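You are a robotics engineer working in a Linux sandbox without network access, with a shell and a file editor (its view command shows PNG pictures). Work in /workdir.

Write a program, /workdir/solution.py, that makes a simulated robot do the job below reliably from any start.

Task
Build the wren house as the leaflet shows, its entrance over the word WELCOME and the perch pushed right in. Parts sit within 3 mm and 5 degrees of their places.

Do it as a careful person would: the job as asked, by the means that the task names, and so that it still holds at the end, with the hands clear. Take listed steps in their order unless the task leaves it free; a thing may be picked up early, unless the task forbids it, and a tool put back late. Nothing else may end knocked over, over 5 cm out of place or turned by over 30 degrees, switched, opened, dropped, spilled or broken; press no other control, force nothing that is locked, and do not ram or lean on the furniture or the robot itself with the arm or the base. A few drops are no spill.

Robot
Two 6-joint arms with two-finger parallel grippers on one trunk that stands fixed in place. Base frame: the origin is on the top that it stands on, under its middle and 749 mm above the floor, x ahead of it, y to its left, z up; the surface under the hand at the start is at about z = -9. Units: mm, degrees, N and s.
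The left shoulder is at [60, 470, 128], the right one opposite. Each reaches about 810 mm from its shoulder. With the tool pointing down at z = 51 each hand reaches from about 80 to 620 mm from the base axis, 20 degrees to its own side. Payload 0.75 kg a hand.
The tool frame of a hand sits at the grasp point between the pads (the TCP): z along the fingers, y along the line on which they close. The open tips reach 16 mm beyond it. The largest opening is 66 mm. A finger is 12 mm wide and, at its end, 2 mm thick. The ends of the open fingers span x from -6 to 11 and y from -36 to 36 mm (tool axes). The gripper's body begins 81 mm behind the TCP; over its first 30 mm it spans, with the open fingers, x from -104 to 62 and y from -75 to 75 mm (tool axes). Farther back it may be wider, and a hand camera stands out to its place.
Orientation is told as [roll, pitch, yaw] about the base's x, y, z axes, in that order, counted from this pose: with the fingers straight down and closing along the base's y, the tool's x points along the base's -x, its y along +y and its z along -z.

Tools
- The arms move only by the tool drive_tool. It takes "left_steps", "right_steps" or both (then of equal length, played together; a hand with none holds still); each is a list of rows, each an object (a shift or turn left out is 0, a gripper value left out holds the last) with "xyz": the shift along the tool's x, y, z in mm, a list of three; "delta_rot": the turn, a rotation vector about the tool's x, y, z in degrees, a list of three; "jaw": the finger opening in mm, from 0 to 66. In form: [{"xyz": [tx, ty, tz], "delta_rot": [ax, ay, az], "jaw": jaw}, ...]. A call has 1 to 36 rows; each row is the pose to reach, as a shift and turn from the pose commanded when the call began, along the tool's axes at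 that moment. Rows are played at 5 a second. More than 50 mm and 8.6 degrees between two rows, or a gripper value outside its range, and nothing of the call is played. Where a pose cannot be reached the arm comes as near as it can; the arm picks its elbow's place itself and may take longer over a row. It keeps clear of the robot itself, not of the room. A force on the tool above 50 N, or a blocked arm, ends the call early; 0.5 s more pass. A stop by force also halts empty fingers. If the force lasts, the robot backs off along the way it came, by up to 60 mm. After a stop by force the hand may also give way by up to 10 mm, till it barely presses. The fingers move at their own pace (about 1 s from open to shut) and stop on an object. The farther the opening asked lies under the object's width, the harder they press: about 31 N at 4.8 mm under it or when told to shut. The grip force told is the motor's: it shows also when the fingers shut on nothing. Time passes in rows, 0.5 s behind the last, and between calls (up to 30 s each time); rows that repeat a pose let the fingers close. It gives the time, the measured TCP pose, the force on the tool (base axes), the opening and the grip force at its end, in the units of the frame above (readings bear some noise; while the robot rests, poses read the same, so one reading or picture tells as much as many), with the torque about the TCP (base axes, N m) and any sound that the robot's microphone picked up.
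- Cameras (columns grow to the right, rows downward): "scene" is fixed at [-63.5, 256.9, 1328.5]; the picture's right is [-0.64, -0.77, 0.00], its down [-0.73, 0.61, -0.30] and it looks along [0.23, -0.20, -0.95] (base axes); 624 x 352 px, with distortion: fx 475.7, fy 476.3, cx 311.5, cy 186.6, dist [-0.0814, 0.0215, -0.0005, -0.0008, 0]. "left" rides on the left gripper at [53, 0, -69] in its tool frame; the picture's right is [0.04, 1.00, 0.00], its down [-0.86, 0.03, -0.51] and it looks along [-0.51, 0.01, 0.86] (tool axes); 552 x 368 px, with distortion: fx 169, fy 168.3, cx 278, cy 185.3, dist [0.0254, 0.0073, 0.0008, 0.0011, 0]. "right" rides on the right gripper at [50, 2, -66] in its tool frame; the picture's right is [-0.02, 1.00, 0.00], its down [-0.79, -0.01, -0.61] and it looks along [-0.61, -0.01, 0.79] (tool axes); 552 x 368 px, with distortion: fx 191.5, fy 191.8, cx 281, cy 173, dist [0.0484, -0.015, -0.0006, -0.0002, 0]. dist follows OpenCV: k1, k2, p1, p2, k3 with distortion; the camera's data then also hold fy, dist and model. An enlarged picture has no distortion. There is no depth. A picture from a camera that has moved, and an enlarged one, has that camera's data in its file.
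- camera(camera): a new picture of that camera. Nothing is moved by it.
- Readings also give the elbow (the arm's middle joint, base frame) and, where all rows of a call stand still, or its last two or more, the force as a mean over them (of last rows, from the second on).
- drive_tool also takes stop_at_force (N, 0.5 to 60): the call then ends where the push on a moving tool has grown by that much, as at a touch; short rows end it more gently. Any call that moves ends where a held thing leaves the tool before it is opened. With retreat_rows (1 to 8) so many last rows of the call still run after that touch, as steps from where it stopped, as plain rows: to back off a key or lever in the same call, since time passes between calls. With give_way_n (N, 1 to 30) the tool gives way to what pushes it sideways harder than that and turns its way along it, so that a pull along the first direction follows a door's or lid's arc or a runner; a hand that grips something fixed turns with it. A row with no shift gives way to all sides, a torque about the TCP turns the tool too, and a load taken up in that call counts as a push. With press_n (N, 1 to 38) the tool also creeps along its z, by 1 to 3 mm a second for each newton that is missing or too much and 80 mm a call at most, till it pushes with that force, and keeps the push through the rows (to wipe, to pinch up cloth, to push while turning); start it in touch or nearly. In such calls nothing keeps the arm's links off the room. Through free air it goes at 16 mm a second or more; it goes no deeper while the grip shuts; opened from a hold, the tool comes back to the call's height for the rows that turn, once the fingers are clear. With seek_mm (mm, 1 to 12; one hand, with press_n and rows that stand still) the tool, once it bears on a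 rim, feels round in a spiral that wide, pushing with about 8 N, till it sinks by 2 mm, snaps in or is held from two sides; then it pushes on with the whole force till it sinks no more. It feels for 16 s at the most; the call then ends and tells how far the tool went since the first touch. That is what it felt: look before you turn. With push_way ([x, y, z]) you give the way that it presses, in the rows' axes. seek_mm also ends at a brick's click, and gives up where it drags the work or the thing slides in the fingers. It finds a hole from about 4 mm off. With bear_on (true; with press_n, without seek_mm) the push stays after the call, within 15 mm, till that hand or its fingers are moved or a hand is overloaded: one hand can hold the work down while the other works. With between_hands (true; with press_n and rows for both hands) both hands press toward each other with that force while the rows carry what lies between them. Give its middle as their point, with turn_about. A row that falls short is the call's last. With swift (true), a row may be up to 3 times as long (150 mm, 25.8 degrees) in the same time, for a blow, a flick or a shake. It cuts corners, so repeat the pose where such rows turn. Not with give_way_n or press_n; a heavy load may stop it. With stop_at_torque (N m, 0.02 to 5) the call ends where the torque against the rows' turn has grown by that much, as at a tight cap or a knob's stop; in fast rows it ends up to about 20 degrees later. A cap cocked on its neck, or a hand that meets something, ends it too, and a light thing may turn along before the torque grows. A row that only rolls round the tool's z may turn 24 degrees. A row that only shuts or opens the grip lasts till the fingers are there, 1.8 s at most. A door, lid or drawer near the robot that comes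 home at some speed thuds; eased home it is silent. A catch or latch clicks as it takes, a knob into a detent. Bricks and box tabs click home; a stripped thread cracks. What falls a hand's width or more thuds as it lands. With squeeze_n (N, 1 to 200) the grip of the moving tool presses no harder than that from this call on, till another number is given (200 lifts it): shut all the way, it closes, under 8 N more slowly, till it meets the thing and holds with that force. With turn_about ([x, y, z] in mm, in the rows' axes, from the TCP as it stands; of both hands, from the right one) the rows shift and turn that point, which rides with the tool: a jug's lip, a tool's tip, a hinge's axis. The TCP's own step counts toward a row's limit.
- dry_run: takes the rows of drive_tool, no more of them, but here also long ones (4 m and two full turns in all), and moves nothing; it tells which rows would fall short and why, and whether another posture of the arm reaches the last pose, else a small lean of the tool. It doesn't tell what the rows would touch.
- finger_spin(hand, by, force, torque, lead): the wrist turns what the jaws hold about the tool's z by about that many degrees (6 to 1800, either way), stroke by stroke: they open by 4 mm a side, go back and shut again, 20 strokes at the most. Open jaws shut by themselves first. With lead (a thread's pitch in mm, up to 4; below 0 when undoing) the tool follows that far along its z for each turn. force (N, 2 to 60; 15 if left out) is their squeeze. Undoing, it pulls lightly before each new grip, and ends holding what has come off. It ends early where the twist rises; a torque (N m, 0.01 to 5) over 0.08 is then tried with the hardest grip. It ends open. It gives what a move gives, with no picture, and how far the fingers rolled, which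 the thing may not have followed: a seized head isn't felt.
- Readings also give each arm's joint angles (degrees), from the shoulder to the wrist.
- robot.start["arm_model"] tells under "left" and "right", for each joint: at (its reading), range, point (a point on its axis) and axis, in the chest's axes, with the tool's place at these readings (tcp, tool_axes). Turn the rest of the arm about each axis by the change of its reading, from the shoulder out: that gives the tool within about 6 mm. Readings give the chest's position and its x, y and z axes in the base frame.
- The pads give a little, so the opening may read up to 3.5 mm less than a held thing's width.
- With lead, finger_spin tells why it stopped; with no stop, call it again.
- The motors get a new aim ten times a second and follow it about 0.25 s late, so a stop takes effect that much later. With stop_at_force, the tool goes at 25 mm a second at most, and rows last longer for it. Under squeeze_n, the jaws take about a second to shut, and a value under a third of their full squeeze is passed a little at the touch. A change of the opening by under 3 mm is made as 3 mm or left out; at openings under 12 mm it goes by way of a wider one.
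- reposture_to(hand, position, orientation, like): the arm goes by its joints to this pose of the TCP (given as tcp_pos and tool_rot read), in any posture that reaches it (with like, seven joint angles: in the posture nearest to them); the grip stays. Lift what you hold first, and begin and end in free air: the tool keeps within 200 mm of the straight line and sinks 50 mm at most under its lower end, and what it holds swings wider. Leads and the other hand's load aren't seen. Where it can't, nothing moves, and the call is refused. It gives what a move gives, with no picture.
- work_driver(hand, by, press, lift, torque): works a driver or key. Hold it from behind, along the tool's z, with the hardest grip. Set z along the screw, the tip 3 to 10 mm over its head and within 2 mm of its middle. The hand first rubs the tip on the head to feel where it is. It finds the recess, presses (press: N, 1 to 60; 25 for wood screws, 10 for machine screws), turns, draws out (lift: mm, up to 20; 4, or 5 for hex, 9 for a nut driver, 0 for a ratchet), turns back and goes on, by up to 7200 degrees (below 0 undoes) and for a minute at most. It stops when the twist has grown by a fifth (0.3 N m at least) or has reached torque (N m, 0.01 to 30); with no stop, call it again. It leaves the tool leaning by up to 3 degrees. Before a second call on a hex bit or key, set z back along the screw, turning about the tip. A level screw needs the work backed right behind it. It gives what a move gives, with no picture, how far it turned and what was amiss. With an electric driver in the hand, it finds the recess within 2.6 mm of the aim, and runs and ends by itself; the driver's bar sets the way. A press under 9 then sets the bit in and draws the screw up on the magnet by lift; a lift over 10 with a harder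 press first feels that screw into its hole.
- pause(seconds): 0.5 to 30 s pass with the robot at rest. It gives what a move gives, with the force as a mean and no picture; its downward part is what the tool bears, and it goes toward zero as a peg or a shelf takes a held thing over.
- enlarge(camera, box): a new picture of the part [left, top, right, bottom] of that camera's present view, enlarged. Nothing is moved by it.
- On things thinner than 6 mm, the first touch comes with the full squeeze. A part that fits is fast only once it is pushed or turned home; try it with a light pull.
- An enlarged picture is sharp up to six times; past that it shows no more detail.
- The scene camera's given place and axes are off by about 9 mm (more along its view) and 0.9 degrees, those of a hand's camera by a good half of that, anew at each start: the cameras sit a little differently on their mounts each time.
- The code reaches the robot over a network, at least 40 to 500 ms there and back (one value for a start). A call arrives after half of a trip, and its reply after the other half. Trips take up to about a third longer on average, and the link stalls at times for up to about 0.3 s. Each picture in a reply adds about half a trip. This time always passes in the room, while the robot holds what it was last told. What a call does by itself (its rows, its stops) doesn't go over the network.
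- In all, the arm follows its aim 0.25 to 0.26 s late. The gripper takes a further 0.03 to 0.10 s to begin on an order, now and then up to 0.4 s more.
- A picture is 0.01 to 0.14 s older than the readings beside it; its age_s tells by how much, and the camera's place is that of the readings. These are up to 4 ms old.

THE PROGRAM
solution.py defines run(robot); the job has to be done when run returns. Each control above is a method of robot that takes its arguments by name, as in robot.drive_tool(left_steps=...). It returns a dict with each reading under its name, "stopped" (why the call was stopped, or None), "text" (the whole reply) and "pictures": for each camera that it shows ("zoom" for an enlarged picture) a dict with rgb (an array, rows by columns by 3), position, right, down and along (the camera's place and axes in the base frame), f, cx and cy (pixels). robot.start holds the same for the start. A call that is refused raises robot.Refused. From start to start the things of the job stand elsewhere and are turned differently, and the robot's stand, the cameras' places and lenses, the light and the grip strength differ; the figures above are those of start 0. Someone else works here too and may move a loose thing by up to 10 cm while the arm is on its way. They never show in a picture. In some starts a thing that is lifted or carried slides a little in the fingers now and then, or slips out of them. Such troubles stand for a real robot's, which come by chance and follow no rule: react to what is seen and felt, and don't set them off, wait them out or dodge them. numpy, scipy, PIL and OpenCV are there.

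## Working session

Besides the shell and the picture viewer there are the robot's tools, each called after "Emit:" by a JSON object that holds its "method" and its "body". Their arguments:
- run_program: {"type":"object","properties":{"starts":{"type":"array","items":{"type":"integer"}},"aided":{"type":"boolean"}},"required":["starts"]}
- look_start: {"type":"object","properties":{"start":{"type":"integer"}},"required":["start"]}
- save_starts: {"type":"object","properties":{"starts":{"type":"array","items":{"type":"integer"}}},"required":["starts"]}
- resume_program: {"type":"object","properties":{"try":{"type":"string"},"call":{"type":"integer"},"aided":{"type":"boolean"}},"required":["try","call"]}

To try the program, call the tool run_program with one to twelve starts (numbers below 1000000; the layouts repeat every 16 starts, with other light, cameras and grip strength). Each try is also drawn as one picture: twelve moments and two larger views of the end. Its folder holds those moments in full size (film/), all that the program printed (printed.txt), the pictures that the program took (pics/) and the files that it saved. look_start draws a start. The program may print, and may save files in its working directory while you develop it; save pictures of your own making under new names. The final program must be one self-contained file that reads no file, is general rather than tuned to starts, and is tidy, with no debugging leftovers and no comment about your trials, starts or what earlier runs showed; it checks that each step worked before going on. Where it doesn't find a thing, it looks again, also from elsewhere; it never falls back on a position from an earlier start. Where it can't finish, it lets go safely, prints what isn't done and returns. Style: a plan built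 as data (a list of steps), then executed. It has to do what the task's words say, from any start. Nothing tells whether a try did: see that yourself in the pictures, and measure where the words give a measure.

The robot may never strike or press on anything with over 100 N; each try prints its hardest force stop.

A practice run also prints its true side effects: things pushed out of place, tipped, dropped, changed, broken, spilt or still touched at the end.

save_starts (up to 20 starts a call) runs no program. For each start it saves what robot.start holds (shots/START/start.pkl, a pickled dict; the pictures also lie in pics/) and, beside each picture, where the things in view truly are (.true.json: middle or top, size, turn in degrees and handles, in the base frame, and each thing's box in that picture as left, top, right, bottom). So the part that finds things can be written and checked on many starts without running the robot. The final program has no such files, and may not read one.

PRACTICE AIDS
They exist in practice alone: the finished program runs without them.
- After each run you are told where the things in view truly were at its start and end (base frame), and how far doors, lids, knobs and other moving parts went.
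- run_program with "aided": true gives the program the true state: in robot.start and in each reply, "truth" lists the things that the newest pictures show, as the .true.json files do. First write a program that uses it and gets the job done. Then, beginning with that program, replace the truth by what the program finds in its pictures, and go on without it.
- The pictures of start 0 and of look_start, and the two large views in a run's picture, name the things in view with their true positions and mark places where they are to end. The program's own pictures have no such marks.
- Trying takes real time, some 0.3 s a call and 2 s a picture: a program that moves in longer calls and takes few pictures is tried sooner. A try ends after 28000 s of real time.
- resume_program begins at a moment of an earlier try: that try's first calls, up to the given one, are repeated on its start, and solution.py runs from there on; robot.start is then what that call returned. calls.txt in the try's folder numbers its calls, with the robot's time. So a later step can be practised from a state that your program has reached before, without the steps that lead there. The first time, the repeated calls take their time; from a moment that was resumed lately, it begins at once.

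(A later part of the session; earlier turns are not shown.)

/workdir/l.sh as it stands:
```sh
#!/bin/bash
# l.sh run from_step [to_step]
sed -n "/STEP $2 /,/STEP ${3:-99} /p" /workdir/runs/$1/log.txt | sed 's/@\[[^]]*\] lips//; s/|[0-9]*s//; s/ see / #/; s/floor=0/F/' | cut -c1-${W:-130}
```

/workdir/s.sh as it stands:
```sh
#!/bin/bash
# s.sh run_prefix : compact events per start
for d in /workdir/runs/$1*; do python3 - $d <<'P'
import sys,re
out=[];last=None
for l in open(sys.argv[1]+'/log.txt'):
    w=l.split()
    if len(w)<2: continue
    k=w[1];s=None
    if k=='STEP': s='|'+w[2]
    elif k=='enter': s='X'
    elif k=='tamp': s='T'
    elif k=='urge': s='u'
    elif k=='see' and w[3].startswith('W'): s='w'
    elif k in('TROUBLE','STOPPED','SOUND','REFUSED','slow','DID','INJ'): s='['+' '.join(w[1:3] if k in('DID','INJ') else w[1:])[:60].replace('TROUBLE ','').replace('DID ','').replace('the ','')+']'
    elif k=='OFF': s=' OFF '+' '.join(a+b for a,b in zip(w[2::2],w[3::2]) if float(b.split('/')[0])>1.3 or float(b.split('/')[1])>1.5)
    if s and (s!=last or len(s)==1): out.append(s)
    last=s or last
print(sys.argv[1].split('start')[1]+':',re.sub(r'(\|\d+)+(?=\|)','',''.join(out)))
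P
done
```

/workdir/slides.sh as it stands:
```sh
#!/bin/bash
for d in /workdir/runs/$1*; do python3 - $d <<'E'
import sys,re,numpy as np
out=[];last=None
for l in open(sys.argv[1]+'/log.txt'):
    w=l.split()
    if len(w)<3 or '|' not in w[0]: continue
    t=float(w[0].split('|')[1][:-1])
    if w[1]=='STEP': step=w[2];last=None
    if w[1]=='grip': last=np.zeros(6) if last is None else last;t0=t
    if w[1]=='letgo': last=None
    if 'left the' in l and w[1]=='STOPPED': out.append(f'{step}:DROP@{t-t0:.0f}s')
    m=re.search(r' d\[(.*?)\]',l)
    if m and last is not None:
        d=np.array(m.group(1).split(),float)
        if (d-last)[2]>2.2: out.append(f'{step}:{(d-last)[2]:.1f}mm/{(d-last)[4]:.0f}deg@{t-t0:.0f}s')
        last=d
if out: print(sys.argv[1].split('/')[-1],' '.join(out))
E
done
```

Emit:
{"method": "run_program", "body": {"starts": [169,171,173,175,177,178,179,181,183,184,188,190]}}

```text
start 169: the program ran to its end; ended at 1430 s after 1117 calls; force stops 0; side effects: none; picture: runs/042_start169/film.png
truly, at the start (base frame, mm): wren house floor middle [371.0, 48.0, 8.0], turned 82.0 degrees; entrance gable middle [373.0, 283.0, 66.0], turned 85.0 degrees; plain gable middle [443.0, 277.0, 66.0], turned -95.0 degrees; side board middle [304.0, 358.0, 21.0], turned 85.0 degrees; side board middle [292.0, 221.0, 21.0], turned 85.0 degrees; side board middle [239.0, 364.0, 21.0], turned -95.0 degrees; side board middle [228.0, 226.0, 21.0], turned -95.0 degrees; roof slat middle [379.0, -141.0, 13.0], turned 88.0 degrees; roof slat middle [359.0, -214.0, 13.0], turned 86.0 degrees; roof slat middle [340.0, -299.0, 13.0], turned 84.0 degrees; roof slat middle [336.0, -371.0, 13.0], turned 90.0 degrees; ridge beam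 middle [164.0, -210.0, 22.0], turned -94.0 degrees; chimney pot middle [249.0, -131.0, 19.0], turned -43.0 degrees; perch middle [181.0, -338.0, 6.0], turned -104.0 degrees; roof rack middle [295.0, -252.0, -1.0], turned -95.0 degrees; wall rack middle [336.0, 286.0, 2.0], turned -95.0 degrees
truly, at the end (base frame, mm): wren house floor middle [257.0, 28.0, 8.0], turned 0.0 degrees; entrance gable middle [257.0, -15.0, 77.0], turned 0.0 degrees; plain gable middle [257.0, 105.0, 77.0], turned -180.0 degrees; side board middle [315.0, 45.0, 32.0], turned -90.0 degrees; side board middle [199.0, 45.0, 32.0], turned -90.0 degrees; side board middle [199.0, 45.0, 75.0], turned 90.0 degrees; roof slat middle [190.0, 45.0, 107.0], turned -180.0 degrees; roof slat middle [325.0, 44.0, 107.0], turned 0.0 degrees; roof slat middle [226.0, 44.0, 133.0], turned -180.0 degrees; roof slat middle [289.0, 45.0, 133.0], turned 0.0 degrees; ridge beam middle [258.0, 45.0, 149.0], turned -90.0 degrees; chimney pot middle [258.0, 45.0, 178.0], turned -103.0 degrees; perch middle [257.0, -39.0, 54.0], turned 0.0 degrees; wall rack middle [335.0, 287.0, 2.0], turned -95.0 degrees; roof rack middle [293.0, -251.0, -1.0], turned -95.0 degrees

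start 171: the program ran to its end; ended at 1159 s after 860 calls; force stops 0; side effects: none; picture: runs/042_start171/film.png
truly, at the start (base frame, mm): wren house floor middle [353.0, 23.0, 12.0], turned -92.0 degrees; entrance gable middle [391.0, 300.0, 65.0], turned 89.0 degrees; plain gable middle [456.0, 299.0, 65.0], turned -91.0 degrees; side board middle [322.0, 365.0, 24.0], turned 89.0 degrees; side board middle [387.0, 189.0, 24.0], turned -10.0 degrees; side board middle [262.0, 366.0, 24.0], turned -91.0 degrees; side board middle [260.0, 238.0, 24.0], turned -91.0 degrees; roof slat middle [416.0, -151.0, 16.0], turned -84.0 degrees; roof slat middle [410.0, -216.0, 16.0], turned 89.0 degrees; roof slat middle [400.0, -273.0, 16.0], turned 93.0 degrees; roof slat middle [414.0, -345.0, 16.0], turned 94.0 degrees; ridge beam middle [227.0, -219.0, 24.0], turned 96.0 degrees; chimney pot middle [298.0, -202.0, 21.0], turned 119.0 degrees; perch middle [259.0, -330.0, 9.0], turned 81.0 degrees; wall rack middle [356.0, 300.0, 6.0], turned -91.0 degrees; roof rack middle [343.0, -245.0, 3.0], turned -91.0 degrees
truly, at the end (base frame, mm): wren house floor middle [256.0, 10.0, 12.0], turned 1.0 degrees; entrance gable middle [256.0, -31.0, 75.0], turned 1.0 degrees; plain gable middle [255.0, 80.0, 75.0], turned -179.0 degrees; side board middle [201.0, 24.0, 34.0], turned 91.0 degrees; side board middle [309.0, 25.0, 34.0], turned 91.0 degrees; side board middle [201.0, 24.0, 74.0], turned 91.0 degrees; roof slat middle [193.0, 24.0, 104.0], turned 1.0 degrees; roof slat middle [226.0, 24.0, 127.0], turned -179.0 degrees; roof slat middle [285.0, 25.0, 127.0], turned 0.0 degrees; roof slat middle [318.0, 25.0, 104.0], turned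 0.0 degrees; ridge beam middle [255.0, 25.0, 142.0], turned 91.0 degrees; chimney pot middle [255.0, 25.0, 169.0], turned 179.0 degrees; perch middle [256.0, -53.0, 54.0], turned 1.0 degrees; wall rack middle [356.0, 300.0, 6.0], turned -91.0 degrees; roof rack middle [341.0, -249.0, 3.0], turned -92.0 degrees

start 173: the program ran to its end; ended at 2335 s after 1630 calls; force stops 0; side effects: wren ridge on the floor; picture: runs/042_start173/film.png
truly, at the start (base frame, mm): wren house floor middle [369.0, 15.0, 15.0], turned -93.0 degrees; entrance gable middle [401.0, 307.0, 71.0], turned 91.0 degrees; plain gable middle [468.0, 308.0, 71.0], turned -89.0 degrees; side board middle [327.0, 372.0, 28.0], turned 91.0 degrees; side board middle [329.0, 239.0, 28.0], turned 92.0 degrees; side board middle [265.0, 371.0, 28.0], turned -89.0 degrees; side board middle [267.0, 238.0, 28.0], turned -89.0 degrees; roof slat middle [433.0, -111.0, 18.0], turned -69.0 degrees; roof slat middle [428.0, -193.0, 18.0], turned 90.0 degrees; roof slat middle [444.0, -267.0, 18.0], turned -90.0 degrees; roof slat middle [459.0, -339.0, 18.0], turned 79.0 degrees; ridge beam middle [264.0, -193.0, 28.0], turned 92.0 degrees; chimney pot middle [312.0, -190.0, 25.0], turned -31.0 degrees; perch middle [275.0, -357.0, 12.0], turned 83.0 degrees; roof rack middle [379.0, -233.0, 6.0], turned -89.0 degrees; wall rack middle [364.0, 307.0, 9.0], turned -89.0 degrees
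truly, at the end (base frame, mm): wren house floor middle [291.0, 57.0, 15.0], turned 18.0 degrees; entrance gable middle [275.0, -426.0, 55.0], turned -176.0 degrees; plain gable middle [265.0, -485.0, 7.0], turned -11.0 degrees; side board middle [385.0, 88.0, 19.0], turned 99.0 degrees; side board middle [398.0, 64.0, 4.0], turned 108.0 degrees; side board middle [264.0, 66.0, 23.0], turned -58.0 degrees; side board middle [317.0, 35.0, 38.0], turned 125.0 degrees; roof slat middle [363.0, -487.0, 51.0], turned -145.0 degrees; roof slat middle [446.0, -526.0, 3.0], turned -4.0 degrees; roof slat middle [318.0, -501.0, 62.0], turned -147.0 degrees; roof slat middle [210.0, -500.0, 52.0], turned 167.0 degrees; chimney pot middle [251.0, -71.0, 11.0], turned 95.0 degrees; perch middle [276.0, -359.0, 13.0], turned 83.0 degrees; wall rack middle [364.0, 307.0, 9.0], turned -89.0 degrees; roof rack middle [380.0, -235.0, 6.0], turned -89.0 degrees
FAILED step 12 the floor is lost

start 175: the program ran to its end; ended at 1079 s after 876 calls; force stops 0; side effects: none; picture: runs/042_start175/film.png
truly, at the start (base frame, mm): wren house floor middle [342.0, -51.0, 11.0], turned -92.0 degrees; entrance gable middle [395.0, 250.0, 64.0], turned 85.0 degrees; plain gable middle [459.0, 245.0, 64.0], turned -95.0 degrees; side board middle [331.0, 320.0, 23.0], turned 85.0 degrees; side board middle [424.0, 196.0, 23.0], turned 89.0 degrees; side board middle [272.0, 325.0, 23.0], turned -95.0 degrees; side board middle [261.0, 199.0, 23.0], turned -95.0 degrees; roof slat middle [379.0, -188.0, 15.0], turned 80.0 degrees; roof slat middle [378.0, -252.0, 15.0], turned -96.0 degrees; roof slat middle [389.0, -315.0, 15.0], turned 78.0 degrees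; roof slat middle [358.0, -402.0, 15.0], turned 73.0 degrees; ridge beam middle [215.0, -239.0, 24.0], turned 83.0 degrees; chimney pot middle [264.0, -210.0, 21.0], turned -174.0 degrees; perch middle [224.0, -363.0, 9.0], turned 85.0 degrees; wall rack middle [360.0, 253.0, 5.0], turned -95.0 degrees; roof rack middle [317.0, -285.0, 3.0], turned -95.0 degrees
truly, at the end (base frame, mm): wren house floor middle [256.0, 6.0, 11.0], turned -1.0 degrees; entrance gable middle [255.0, -34.0, 74.0], turned -1.0 degrees; plain gable middle [256.0, 76.0, 74.0], turned 179.0 degrees; side board middle [309.0, 20.0, 33.0], turned -91.0 degrees; side board middle [202.0, 21.0, 33.0], turned 89.0 degrees; side board middle [202.0, 21.0, 73.0], turned 89.0 degrees; roof slat middle [193.0, 21.0, 102.0], turned -1.0 degrees; roof slat middle [285.0, 21.0, 126.0], turned -1.0 degrees; roof slat middle [227.0, 21.0, 126.0], turned 179.0 degrees; roof slat middle [318.0, 20.0, 102.0], turned -1.0 degrees; ridge beam middle [255.0, 21.0, 140.0], turned 89.0 degrees; chimney pot middle [256.0, 21.0, 167.0], turned -110.0 degrees; perch middle [255.0, -56.0, 53.0], turned 0.0 degrees; roof rack middle [316.0, -289.0, 3.0], turned -96.0 degrees; wall rack middle [360.0, 253.0, 5.0], turned -95.0 degrees

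start 177: the program ran to its end; ended at 1590 s after 1088 calls; force stops 0; side effects: none; picture: runs/042_start177/film.png
truly, at the start (base frame, mm): wren house floor middle [368.0, -30.0, 12.0], turned -87.0 degrees; entrance gable middle [388.0, 279.0, 66.0], turned 90.0 degrees; plain gable middle [454.0, 280.0, 66.0], turned -90.0 degrees; side board middle [341.0, 259.0, 24.0], turned -83.0 degrees; side board middle [317.0, 214.0, 24.0], turned 90.0 degrees; side board middle [256.0, 344.0, 24.0], turned -90.0 degrees; side board middle [256.0, 214.0, 24.0], turned -90.0 degrees; roof slat middle [421.0, -142.0, 15.0], turned 93.0 degrees; roof slat middle [412.0, -231.0, 15.0], turned 94.0 degrees; roof slat middle [416.0, -296.0, 15.0], turned 93.0 degrees; roof slat middle [413.0, -361.0, 15.0], turned 88.0 degrees; ridge beam middle [241.0, -227.0, 24.0], turned 90.0 degrees; chimney pot middle [282.0, -265.0, 21.0], turned 73.0 degrees; perch middle [278.0, -328.0, 9.0], turned 100.0 degrees; roof rack middle [360.0, -261.0, 3.0], turned -90.0 degrees; wall rack middle [352.0, 279.0, 6.0], turned -90.0 degrees
truly, at the end (base frame, mm): wren house floor middle [254.0, 3.0, 12.0], turned 0.0 degrees; entrance gable middle [254.0, -38.0, 76.0], turned 0.0 degrees; plain gable middle [255.0, 75.0, 76.0], turned 180.0 degrees; side board middle [200.0, 19.0, 75.0], turned 90.0 degrees; side board middle [200.0, 19.0, 34.0], turned -90.0 degrees; side board middle [309.0, 18.0, 34.0], turned -90.0 degrees; roof slat middle [319.0, 18.0, 105.0], turned 180.0 degrees; roof slat middle [191.0, 19.0, 105.0], turned 180.0 degrees; roof slat middle [284.0, 18.0, 129.0], turned 180.0 degrees; roof slat middle [225.0, 19.0, 129.0],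 turned 180.0 degrees; ridge beam middle [255.0, 19.0, 144.0], turned -90.0 degrees; chimney pot middle [254.0, 18.0, 171.0], turned 133.0 degrees; perch middle [254.0, -60.0, 55.0], turned 0.0 degrees; wall rack middle [352.0, 279.0, 6.0], turned -90.0 degrees; roof rack middle [360.0, -261.0, 3.0], turned -90.0 degrees
FAILED step 15 the perch sits 5.6 mm and 0.9 degrees off

start 178: the program ran to its end; ended at 1136 s after 871 calls; force stops 0; side effects: none; picture: runs/042_start178/film.png
truly, at the start (base frame, mm): wren house floor middle [369.0, -56.0, 8.0], turned -84.0 degrees; entrance gable middle [349.0, 233.0, 63.0], turned 97.0 degrees; plain gable middle [414.0, 241.0, 63.0], turned -83.0 degrees; side board middle [271.0, 289.0, 20.0], turned 97.0 degrees; side board middle [286.0, 160.0, 20.0], turned 97.0 degrees; side board middle [210.0, 282.0, 20.0], turned -83.0 degrees; side board middle [225.0, 153.0, 20.0], turned -83.0 degrees; roof slat middle [428.0, -175.0, 13.0], turned 88.0 degrees; roof slat middle [436.0, -256.0, 13.0], turned -85.0 degrees; roof slat middle [459.0, -321.0, 13.0], turned 101.0 degrees; roof slat middle [467.0, -383.0, 13.0], turned 98.0 degrees; ridge beam middle [274.0, -282.0, 22.0], turned 96.0 degrees; chimney pot middle [334.0, -294.0, 19.0], turned -141.0 degrees; perch middle [318.0, -397.0, 7.0], turned 95.0 degrees; roof rack middle [381.0, -297.0, 0.0], turned -80.0 degrees; wall rack middle [313.0, 229.0, 2.0], turned -83.0 degrees
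truly, at the end (base frame, mm): wren house floor middle [261.0, -23.0, 8.0], turned 0.0 degrees; entrance gable middle [262.0, -64.0, 73.0], turned 0.0 degrees; plain gable middle [261.0, 49.0, 73.0], turned -180.0 degrees; side board middle [206.0, -8.0, 31.0], turned -90.0 degrees; side board middle [316.0, -7.0, 31.0], turned 90.0 degrees; side board middle [206.0, -8.0, 71.0], turned 90.0 degrees; roof slat middle [198.0, -8.0, 101.0], turned -180.0 degrees; roof slat middle [325.0, -7.0, 101.0], turned 0.0 degrees; roof slat middle [232.0, -8.0, 125.0], turned -180.0 degrees; roof slat middle [291.0, -7.0, 125.0], turned 0.0 degrees; ridge beam middle [261.0, -7.0, 140.0], turned 90.0 degrees; chimney pot middle [261.0, -8.0, 168.0], turned 41.0 degrees; perch middle [262.0, -85.0, 51.0], turned 0.0 degrees; roof rack middle [381.0, -297.0, 0.0], turned -80.0 degrees; wall rack middle [313.0, 229.0, 2.0], turned -83.0 degrees

start 179: the program ran to its end; ended at 1052 s after 852 calls; force stops 0; side effects: none; picture: runs/042_start179/film.png
truly, at the start (base frame, mm): wren house floor middle [308.0, 5.0, 7.0], turned -87.0 degrees; entrance gable middle [341.0, 277.0, 63.0], turned 93.0 degrees; plain gable middle [409.0, 281.0, 63.0], turned -87.0 degrees; side board middle [264.0, 340.0, 19.0], turned 93.0 degrees; side board middle [343.0, 183.0, 19.0], turned 10.0 degrees; side board middle [202.0, 336.0, 19.0], turned -87.0 degrees; side board middle [209.0, 203.0, 19.0], turned -87.0 degrees; roof slat middle [392.0, -138.0, 10.0], turned 93.0 degrees; roof slat middle [396.0, -200.0, 10.0], turned 94.0 degrees; roof slat middle [399.0, -262.0, 10.0], turned 94.0 degrees; roof slat middle [403.0, -324.0, 10.0], turned 91.0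 degrees; ridge beam middle [227.0, -221.0, 20.0], turned 86.0 degrees; chimney pot middle [284.0, -250.0, 17.0], turned -125.0 degrees; perch middle [274.0, -328.0, 4.0], turned 92.0 degrees; roof rack middle [338.0, -235.0, -2.0], turned -86.0 degrees; wall rack middle [305.0, 275.0, 1.0], turned -87.0 degrees
truly, at the end (base frame, mm): wren house floor middle [260.0, 19.0, 7.0], turned -2.0 degrees; entrance gable middle [258.0, -23.0, 73.0], turned -2.0 degrees; plain gable middle [262.0, 93.0, 73.0], turned 178.0 degrees; side board middle [317.0, 34.0, 30.0], turned 88.0 degrees; side board middle [204.0, 37.0, 30.0], turned -92.0 degrees; side board middle [204.0, 37.0, 72.0], turned 88.0 degrees; roof slat middle [290.0, 34.0, 127.0], turned -2.0 degrees; roof slat middle [194.0, 37.0, 103.0], turned 178.0 degrees; roof slat middle [229.0, 36.0, 127.0], turned 178.0 degrees; roof slat middle [325.0, 33.0, 103.0], turned -2.0 degrees; ridge beam middle [260.0, 35.0, 143.0], turned 88.0 degrees; chimney pot middle [260.0, 35.0, 171.0], turned -66.0 degrees; perch middle [258.0, -46.0, 51.0], turned -1.0 degrees; wall rack middle [304.0, 275.0, 1.0], turned -87.0 degrees; roof rack middle [338.0, -234.0, -2.0], turned -86.0 degrees

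start 181: the program ran to its end; ended at 1498 s after 981 calls; force stops 0; side effects: none; picture: runs/042_start181/film.png
truly, at the start (base frame, mm): wren house floor middle [383.0, -80.0, 7.0], turned -110.0 degrees; entrance gable middle [432.0, 215.0, 57.0], turned 85.0 degrees; plain gable middle [493.0, 210.0, 57.0], turned -95.0 degrees; side board middle [371.0, 281.0, 18.0], turned 85.0 degrees; side board middle [398.0, 233.0, 18.0], turned -95.0 degrees; side board middle [314.0, 285.0, 18.0], turned -95.0 degrees; side board middle [156.0, 174.0, 10.0], turned 15.0 degrees; roof slat middle [413.0, -222.0, 11.0], turned 93.0 degrees; roof slat middle [415.0, -285.0, 11.0], turned 85.0 degrees; roof slat middle [406.0, -343.0, 11.0], turned 90.0 degrees; roof slat middle [433.0, -412.0, 11.0], turned 84.0 degrees; ridge beam middle [245.0, -281.0, 19.0], turned 77.0 degrees; chimney pot middle [300.0, -254.0, 16.0], turned 8.0 degrees; perch middle [259.0, -400.0, 5.0], turned 85.0 degrees; wall rack middle [399.0, 218.0, 1.0], turned -95.0 degrees; roof rack middle [360.0, -321.0, -1.0], turned -95.0 degrees
truly, at the end (base frame, mm): wren house floor middle [260.0, 4.0, 7.0], turned 1.0 degrees; entrance gable middle [261.0, -34.0, 67.0], turned 1.0 degrees; plain gable middle [258.0, 71.0, 67.0], turned -179.0 degrees; side board middle [209.0, 18.0, 65.0], turned -89.0 degrees; side board middle [311.0, 20.0, 65.0], turned -89.0 degrees; side board middle [311.0, 20.0, 27.0], turned 91.0 degrees; side board middle [209.0, 18.0, 27.0], turned -89.0 degrees; roof slat middle [200.0, 17.0, 93.0], turned 1.0 degrees; roof slat middle [232.0, 18.0, 116.0], turned -179.0 degrees; roof slat middle [287.0, 19.0, 116.0], turned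 -179.0 degrees; roof slat middle [319.0, 20.0, 93.0], turned 1.0 degrees; ridge beam middle [260.0, 18.0, 130.0], turned 91.0 degrees; chimney pot middle [260.0, 18.0, 155.0], turned 72.0 degrees; perch middle [261.0, -55.0, 47.0], turned 1.0 degrees; roof rack middle [359.0, -324.0, -1.0], turned -95.0 degrees; wall rack middle [398.0, 218.0, 1.0], turned -95.0 degrees

start 183: the program ran to its end; ended at 1402 s after 910 calls; force stops 0; side effects: none; picture: runs/042_start183/film.png
truly, at the start (base frame, mm): wren house floor middle [401.0, -49.0, 11.0], turned -88.0 degrees; entrance gable middle [490.0, 229.0, 68.0], turned 88.0 degrees; plain gable middle [420.0, 232.0, 68.0], turned -92.0 degrees; side board middle [347.0, 303.0, 24.0], turned 88.0 degrees; side board middle [342.0, 166.0, 24.0], turned 88.0 degrees; side board middle [282.0, 306.0, 24.0], turned -92.0 degrees; side board middle [278.0, 168.0, 24.0], turned -92.0 degrees; roof slat middle [431.0, -213.0, 14.0], turned 88.0 degrees; roof slat middle [429.0, -276.0, 14.0], turned 87.0 degrees; roof slat middle [427.0, -338.0, 14.0], turned 88.0 degrees; roof slat middle [426.0, -401.0, 14.0], turned 88.0 degrees; ridge beam middle [255.0, -268.0, 24.0], turned 88.0 degrees; chimney pot middle [308.0, -279.0, 21.0], turned 164.0 degrees; perch middle [284.0, -391.0, 8.0], turned -87.0 degrees; wall rack middle [382.0, 233.0, 4.0], turned -92.0 degrees; roof rack middle [370.0, -305.0, 1.0], turned -92.0 degrees
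truly, at the end (base frame, mm): wren house floor middle [251.0, -11.0, 11.0], turned 0.0 degrees; entrance gable middle [252.0, -55.0, 79.0], turned 0.0 degrees; plain gable middle [252.0, 65.0, 79.0], turned 180.0 degrees; side board middle [310.0, 5.0, 34.0], turned 90.0 degrees; side board middle [193.0, 5.0, 34.0], turned 90.0 degrees; side board middle [193.0, 5.0, 78.0], turned 90.0 degrees; roof slat middle [220.0, 5.0, 135.0], turned -180.0 degrees; roof slat middle [283.0, 5.0, 135.0], turned 180.0 degrees; roof slat middle [184.0, 5.0, 110.0], turned 0.0 degrees; roof slat middle [319.0, 5.0, 110.0], turned 0.0 degrees; ridge beam middle [252.0, 5.0, 151.0], turned 90.0 degrees; chimney pot middle [252.0, 5.0, 180.0], turned 179.0 degrees; perch middle [252.0, -78.0, 56.0], turned 0.0 degrees; roof rack middle [370.0, -305.0, 1.0], turned -91.0 degrees; wall rack middle [382.0, 233.0, 4.0], turned -92.0 degrees

start 184: the program ran to its end; ended at 1047 s after 910 calls; force stops 0; side effects: none; picture: runs/042_start184/film.png
truly, at the start (base frame, mm): wren house floor middle [437.0, -15.0, 8.0], turned 176.0 degrees; entrance gable middle [384.0, 269.0, 59.0], turned 95.0 degrees; plain gable middle [446.0, 275.0, 59.0], turned -85.0 degrees; side board middle [313.0, 324.0, 19.0], turned 95.0 degrees; side board middle [324.0, 203.0, 19.0], turned 95.0 degrees; side board middle [256.0, 319.0, 19.0], turned -85.0 degrees; side board middle [267.0, 198.0, 19.0], turned -85.0 degrees; roof slat middle [454.0, -168.0, 14.0], turned 98.0 degrees; roof slat middle [469.0, -222.0, 14.0], turned 101.0 degrees; roof slat middle [478.0, -302.0, 14.0], turned 88.0 degrees; roof slat middle [474.0, -383.0, 14.0], turned -76.0 degrees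; ridge beam middle [255.0, -252.0, 13.0], turned 95.0 degrees; chimney pot middle [349.0, -193.0, 18.0], turned 50.0 degrees; perch middle [325.0, -353.0, 7.0], turned 83.0 degrees; wall rack middle [351.0, 266.0, 2.0], turned -85.0 degrees; roof rack middle [408.0, -271.0, 1.0], turned -83.0 degrees
truly, at the end (base frame, mm): wren house floor middle [257.0, 8.0, 8.0], turned 0.0 degrees; entrance gable middle [257.0, -31.0, 68.0], turned 0.0 degrees; plain gable middle [257.0, 75.0, 68.0], turned 180.0 degrees; side board middle [206.0, 23.0, 29.0], turned 90.0 degrees; side board middle [206.0, 23.0, 67.0], turned -90.0 degrees; side board middle [308.0, 22.0, 29.0], turned 90.0 degrees; side board middle [308.0, 22.0, 67.0], turned 90.0 degrees; roof slat middle [229.0, 22.0, 117.0], turned 179.0 degrees; roof slat middle [285.0, 22.0, 117.0], turned 179.0 degrees; roof slat middle [317.0, 22.0, 95.0], turned 179.0 degrees; roof slat middle [197.0, 23.0, 95.0], turned 179.0 degrees; ridge beam middle [257.0, 22.0, 131.0], turned 90.0 degrees; chimney pot middle [257.0, 23.0, 157.0], turned 66.0 degrees; perch middle [256.0, -51.0, 47.0], turned -1.0 degrees; wall rack middle [351.0, 266.0, 2.0], turned -85.0 degrees; roof rack middle [409.0, -269.0, 1.0], turned -84.0 degrees

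start 188: the program ran to its end; ended at 1170 s after 938 calls; force stops 0; side effects: none; picture: runs/042_start188/film.png
truly, at the start (base frame, mm): wren house floor middle [367.0, -42.0, 12.0], turned -98.0 degrees; entrance gable middle [392.0, 258.0, 63.0], turned 84.0 degrees; plain gable middle [454.0, 251.0, 63.0], turned -96.0 degrees; side board middle [332.0, 327.0, 24.0], turned 84.0 degrees; side board middle [319.0, 204.0, 24.0], turned 84.0 degrees; side board middle [275.0, 333.0, 24.0], turned -96.0 degrees; side board middle [261.0, 210.0, 24.0], turned -96.0 degrees; roof slat middle [383.0, -166.0, 18.0], turned 73.0 degrees; roof slat middle [381.0, -243.0, 18.0], turned 85.0 degrees; roof slat middle [360.0, -314.0, 18.0], turned 84.0 degrees; roof slat middle [350.0, -389.0, 18.0], turned 89.0 degrees; ridge beam middle [209.0, -230.0, 25.0], turned 78.0 degrees; chimney pot middle [252.0, -188.0, 22.0], turned 125.0 degrees; perch middle [213.0, -358.0, 11.0], turned 84.0 degrees; wall rack middle [359.0, 262.0, 6.0], turned -96.0 degrees; roof rack middle [305.0, -276.0, 5.0], turned -96.0 degrees
truly, at the end (base frame, mm): wren house floor middle [254.0, 11.0, 12.0], turned 1.0 degrees; entrance gable middle [254.0, -28.0, 73.0], turned 1.0 degrees; plain gable middle [252.0, 79.0, 73.0], turned -179.0 degrees; side board middle [305.0, 26.0, 33.0], turned -89.0 degrees; side board middle [201.0, 25.0, 33.0], turned -89.0 degrees; side board middle [305.0, 26.0, 72.0], turned -89.0 degrees; side board middle [201.0, 25.0, 72.0], turned 91.0 degrees; roof slat middle [225.0, 25.0, 123.0], turned -179.0 degrees; roof slat middle [193.0, 25.0, 100.0], turned -179.0 degrees; roof slat middle [314.0, 26.0, 100.0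], turned -179.0 degrees; roof slat middle [281.0, 26.0, 123.0], turned 1.0 degrees; ridge beam middle [254.0, 25.0, 137.0], turned 91.0 degrees; chimney pot middle [254.0, 26.0, 163.0], turned -175.0 degrees; perch middle [254.0, -49.0, 52.0], turned 1.0 degrees; roof rack middle [305.0, -276.0, 5.0], turned -96.0 degrees; wall rack middle [358.0, 262.0, 6.0], turned -96.0 degrees

start 190: the program ran to its end; ended at 1259 s after 1044 calls; force stops 0; side effects: none; picture: runs/042_start190/film.png
truly, at the start (base frame, mm): wren house floor middle [383.0, -23.0, 8.0], turned 85.0 degrees; entrance gable middle [397.0, 283.0, 65.0], turned 86.0 degrees; plain gable middle [467.0, 278.0, 65.0], turned -94.0 degrees; side board middle [327.0, 355.0, 21.0], turned 86.0 degrees; side board middle [319.0, 219.0, 21.0], turned 86.0 degrees; side board middle [263.0, 359.0, 21.0], turned -94.0 degrees; side board middle [255.0, 223.0, 21.0], turned -94.0 degrees; roof slat middle [388.0, -160.0, 13.0], turned 89.0 degrees; roof slat middle [393.0, -229.0, 13.0], turned 86.0 degrees; roof slat middle [389.0, -288.0, 13.0], turned 85.0 degrees; roof slat middle [398.0, -351.0, 13.0], turned 84.0 degrees; ridge beam middle [217.0, -218.0, 22.0], turned 86.0 degrees; chimney pot middle [257.0, -149.0, 19.0], turned -84.0 degrees; perch middle [238.0, -349.0, 6.0], turned 106.0 degrees; roof rack middle [332.0, -254.0, -1.0], turned -94.0 degrees; wall rack middle [360.0, 285.0, 2.0], turned -94.0 degrees
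truly, at the end (base frame, mm): wren house floor middle [255.0, 18.0, 8.0], turned 1.0 degrees; entrance gable middle [255.0, -25.0, 76.0], turned 1.0 degrees; plain gable middle [254.0, 94.0, 76.0], turned -179.0 degrees; side board middle [312.0, 35.0, 32.0], turned 91.0 degrees; side board middle [197.0, 33.0, 75.0], turned 91.0 degrees; side board middle [197.0, 34.0, 32.0], turned 91.0 degrees; roof slat middle [322.0, 35.0, 106.0], turned 1.0 degrees; roof slat middle [188.0, 33.0, 106.0], turned 0.0 degrees; roof slat middle [286.0, 34.0, 131.0], turned 1.0 degrees; roof slat middle [224.0, 34.0, 131.0], turned -180.0 degrees; ridge beam middle [254.0, 34.0, 147.0], turned 91.0 degrees; chimney pot middle [255.0, 34.0, 176.0], turned -143.0 degrees; perch middle [255.0, -48.0, 53.0], turned 0.0 degrees; wall rack middle [360.0, 285.0, 2.0], turned -94.0 degrees; roof rack middle [332.0, -255.0, -1.0], turned -94.0 degrees
```

```bash
cd /workdir; ./s.sh 042 | cut -c1-600; ./slides.sh 042
```

```text
169: |1w[floor isn't where it was][left hand finds no place to look from][refind]|2w|3w|4T|5[STOPPED stopped in row 8 (left hand): held thing left th][left arm stopped in row 8 (left hand): held ][refind]|8wwXu|12w|14[REFUSED reposture_to it found no way there; nothing moved][right arm fell short]w[set_down]wwww|15 OFF boa1.0/1.6 per1.4/0.2
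171: |1w[STOPPED stopped in row 16 (right hand): held thing left ][right arm stopped in row 16 (right hand): he][left hand finds no place to look from][refind]|7w|10ww|11ww|14www|15 OFF 
173: |1w|4w|7Xw|8X|10ww|11w|12w[house doesn't show where it should][floor is lost][a place is out of left hand's reach][floor is lost][SOUND heard: thud, thud][SOUND heard: thud][floor is lost]
175: |3w|4wX|8uX|13w[pot isn't where it was][refind]|14w|15 OFF boa1.4/0.8 boa1.4/0.6
177: |1w|4w|5X|6w|7X|14ww|15[perch sits 4.5 mm and 0.4 degrees off][perch sits 5.0 mm and 0.3 degrees off][perch sits 5.4 mm and 0.2 degrees off][perch sits 5.5 mm and 0.2 degrees off][perch sits 5.6 mm and 0.3 degrees off][perch sits 5.6 mm and 0.5 degrees off][perch sits 5.6 mm and 0.6 degrees off][perch sits 5.6 mm and 0.7 degrees off][perch sits 5.6 mm and 0.9 degrees off]
178: |5X|13w[pot isn't where it was][refind]|14ww|15 OFF 
179: |1w|4w|5w|14wwww|15 OFF boa0.7/1.6
181: |0[not found: perch]|1w|3w|5wXX|14ww|15 OFF boa1.7/0.1
183: |1w|2w|3w|4w|5ww|6w|7w|14wwwwwT|15 OFF pla1.4/0.4 boa1.6/0.7 sla1.5/0.4
184: |3w|5w|6w|14www|15 OFF boa0.9/1.9 boa1.7/0.8 per1.3/2.3
188: |3w|5X|6w|8XuXuX|10ww|14w|15 OFF 
190: |4w|5[STOPPED stopped in row 6 (left hand): held thing left th][left arm stopped in row 6 (left hand): held ][refind]w|7ww|8uXw|10w|14wX|15 OFF boa1.4/1.4 per1.0/1.8
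042_start169 5:DROP@3s 8:6.2mm/-1deg@55s 8:2.7mm/0deg@61s 12:4.3mm/0deg@24s 14:11.4mm/-1deg@124s
042_start171 1:DROP@8s 5:2.3mm/4deg@16s 10:3.7mm/1deg@27s 10:2.9mm/0deg@38s 11:5.4mm/-0deg@16s 12:3.1mm/-0deg@14s
042_start173 6:2.4mm/-3deg@2s 6:3.5mm/2deg@12s 7:3.5mm/-4deg@2s 8:5.4mm/1deg@18s 11:5.1mm/1deg@11s 12:16.5mm/-3deg@50s
042_start177 2:6.0mm/-0deg@13s 9:6.5mm/-1deg@19s 14:5.4mm/-4deg@109s
042_start181 2:3.4mm/-2deg@16s
042_start183 2:19.7mm/0deg@2s 5:2.9mm/3deg@3s 6:3.7mm/-0deg@15s 6:5.8mm/0deg@27s
042_start184 14:3.9mm/-2deg@76s
042_start188 7:3.1mm/-4deg@3s
042_start190 5:DROP@2s 8:3.8mm/0deg@67s
```

```bash
cd /workdir && ls && W=170 ./l.sh 042_start173 11 12 | head -120
```

```text
build.sh
cal27.pkl
calfit.py
calfit2.py
camposes.py
dev
drift.sh
fitshape.py
gf.py
gv.py
kin.py
l.sh
lay.py
lib0.py
mont.py
old
p.sh
pics
pshapes.py
runs
s.sh
shots
slides.sh
solution.py
src
src_023
src_024
src_030
src_031
src_033
src_037
src_042
start0
v.sh
651 STEP 11 first upper roof slat real 1129 cpu 123
651 grasp right 4.2 jaw 62 tip [ 0.   0.  -1.6] z [ 0.  0. -1.] q [ 86.  36.  60. -36.  84.   0.]
656 #136 slat=0.95 @[449. -270. 11.1 90.3]
659 #137 slat=0.96 @[449.3 -269.9 11. 90.3]
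665 #138 slat=0.96 @[449.1 -270. 11.1 90.3]
667 grip 40.4
669 #139 slat=0.96 lips [91.2 -261.8 -153.4] [187.7 -379.3 -220.7] ang [-26.7 27.9 -87.1] d[-0.1 -0.2 -0.6 -0.6 -0. 0.1]
672 #140 F.79 @[253.2 32.7 14.5 0. ]
676 #141 WWF.85 slat=0.73  [-2.2 -2.4 29. ] [-2.2 -2.4 27.8] ang [-0.6 8.9 -0. ] d[0.4 -0.5 4.5 0.1 0.8 -0.1]
679 #142 F.82 slat=0.82  [-1.3 -0. 20.1] [-1.8 -0. 20. ] ang [-0. 9. 0.2] d[0.3 -0.5 4.5 0.1 0.5 -0.1]
685 #143 F.79 slat=0.85  [0.4 -0.3 16.1] [-0.3 -0.3 16. ] ang [-0.1 8.9 0.3] d[0.3 -0.6 4.6 0.3 0.6 -0. ]
689 #144 F.77 slat=0.85  [-0. 0.1 7.7] [-0.4 0.1 8.3] ang [0.3 9.2 0.2] d[0.6 -0.6 4.7 -0. 0.4 -0.1]
694 #145 F.87 slat=0.88  [-0.6 -0.3 -0.3] [-0.5 -0.3 -0. ] ang [0.1 0.2 -0. ] d[-0.4 -0.2 -3.3 0.1 0.2 0. ]
694 letgo
694 STEP 12 second upper roof slat real 1212 cpu 134
```

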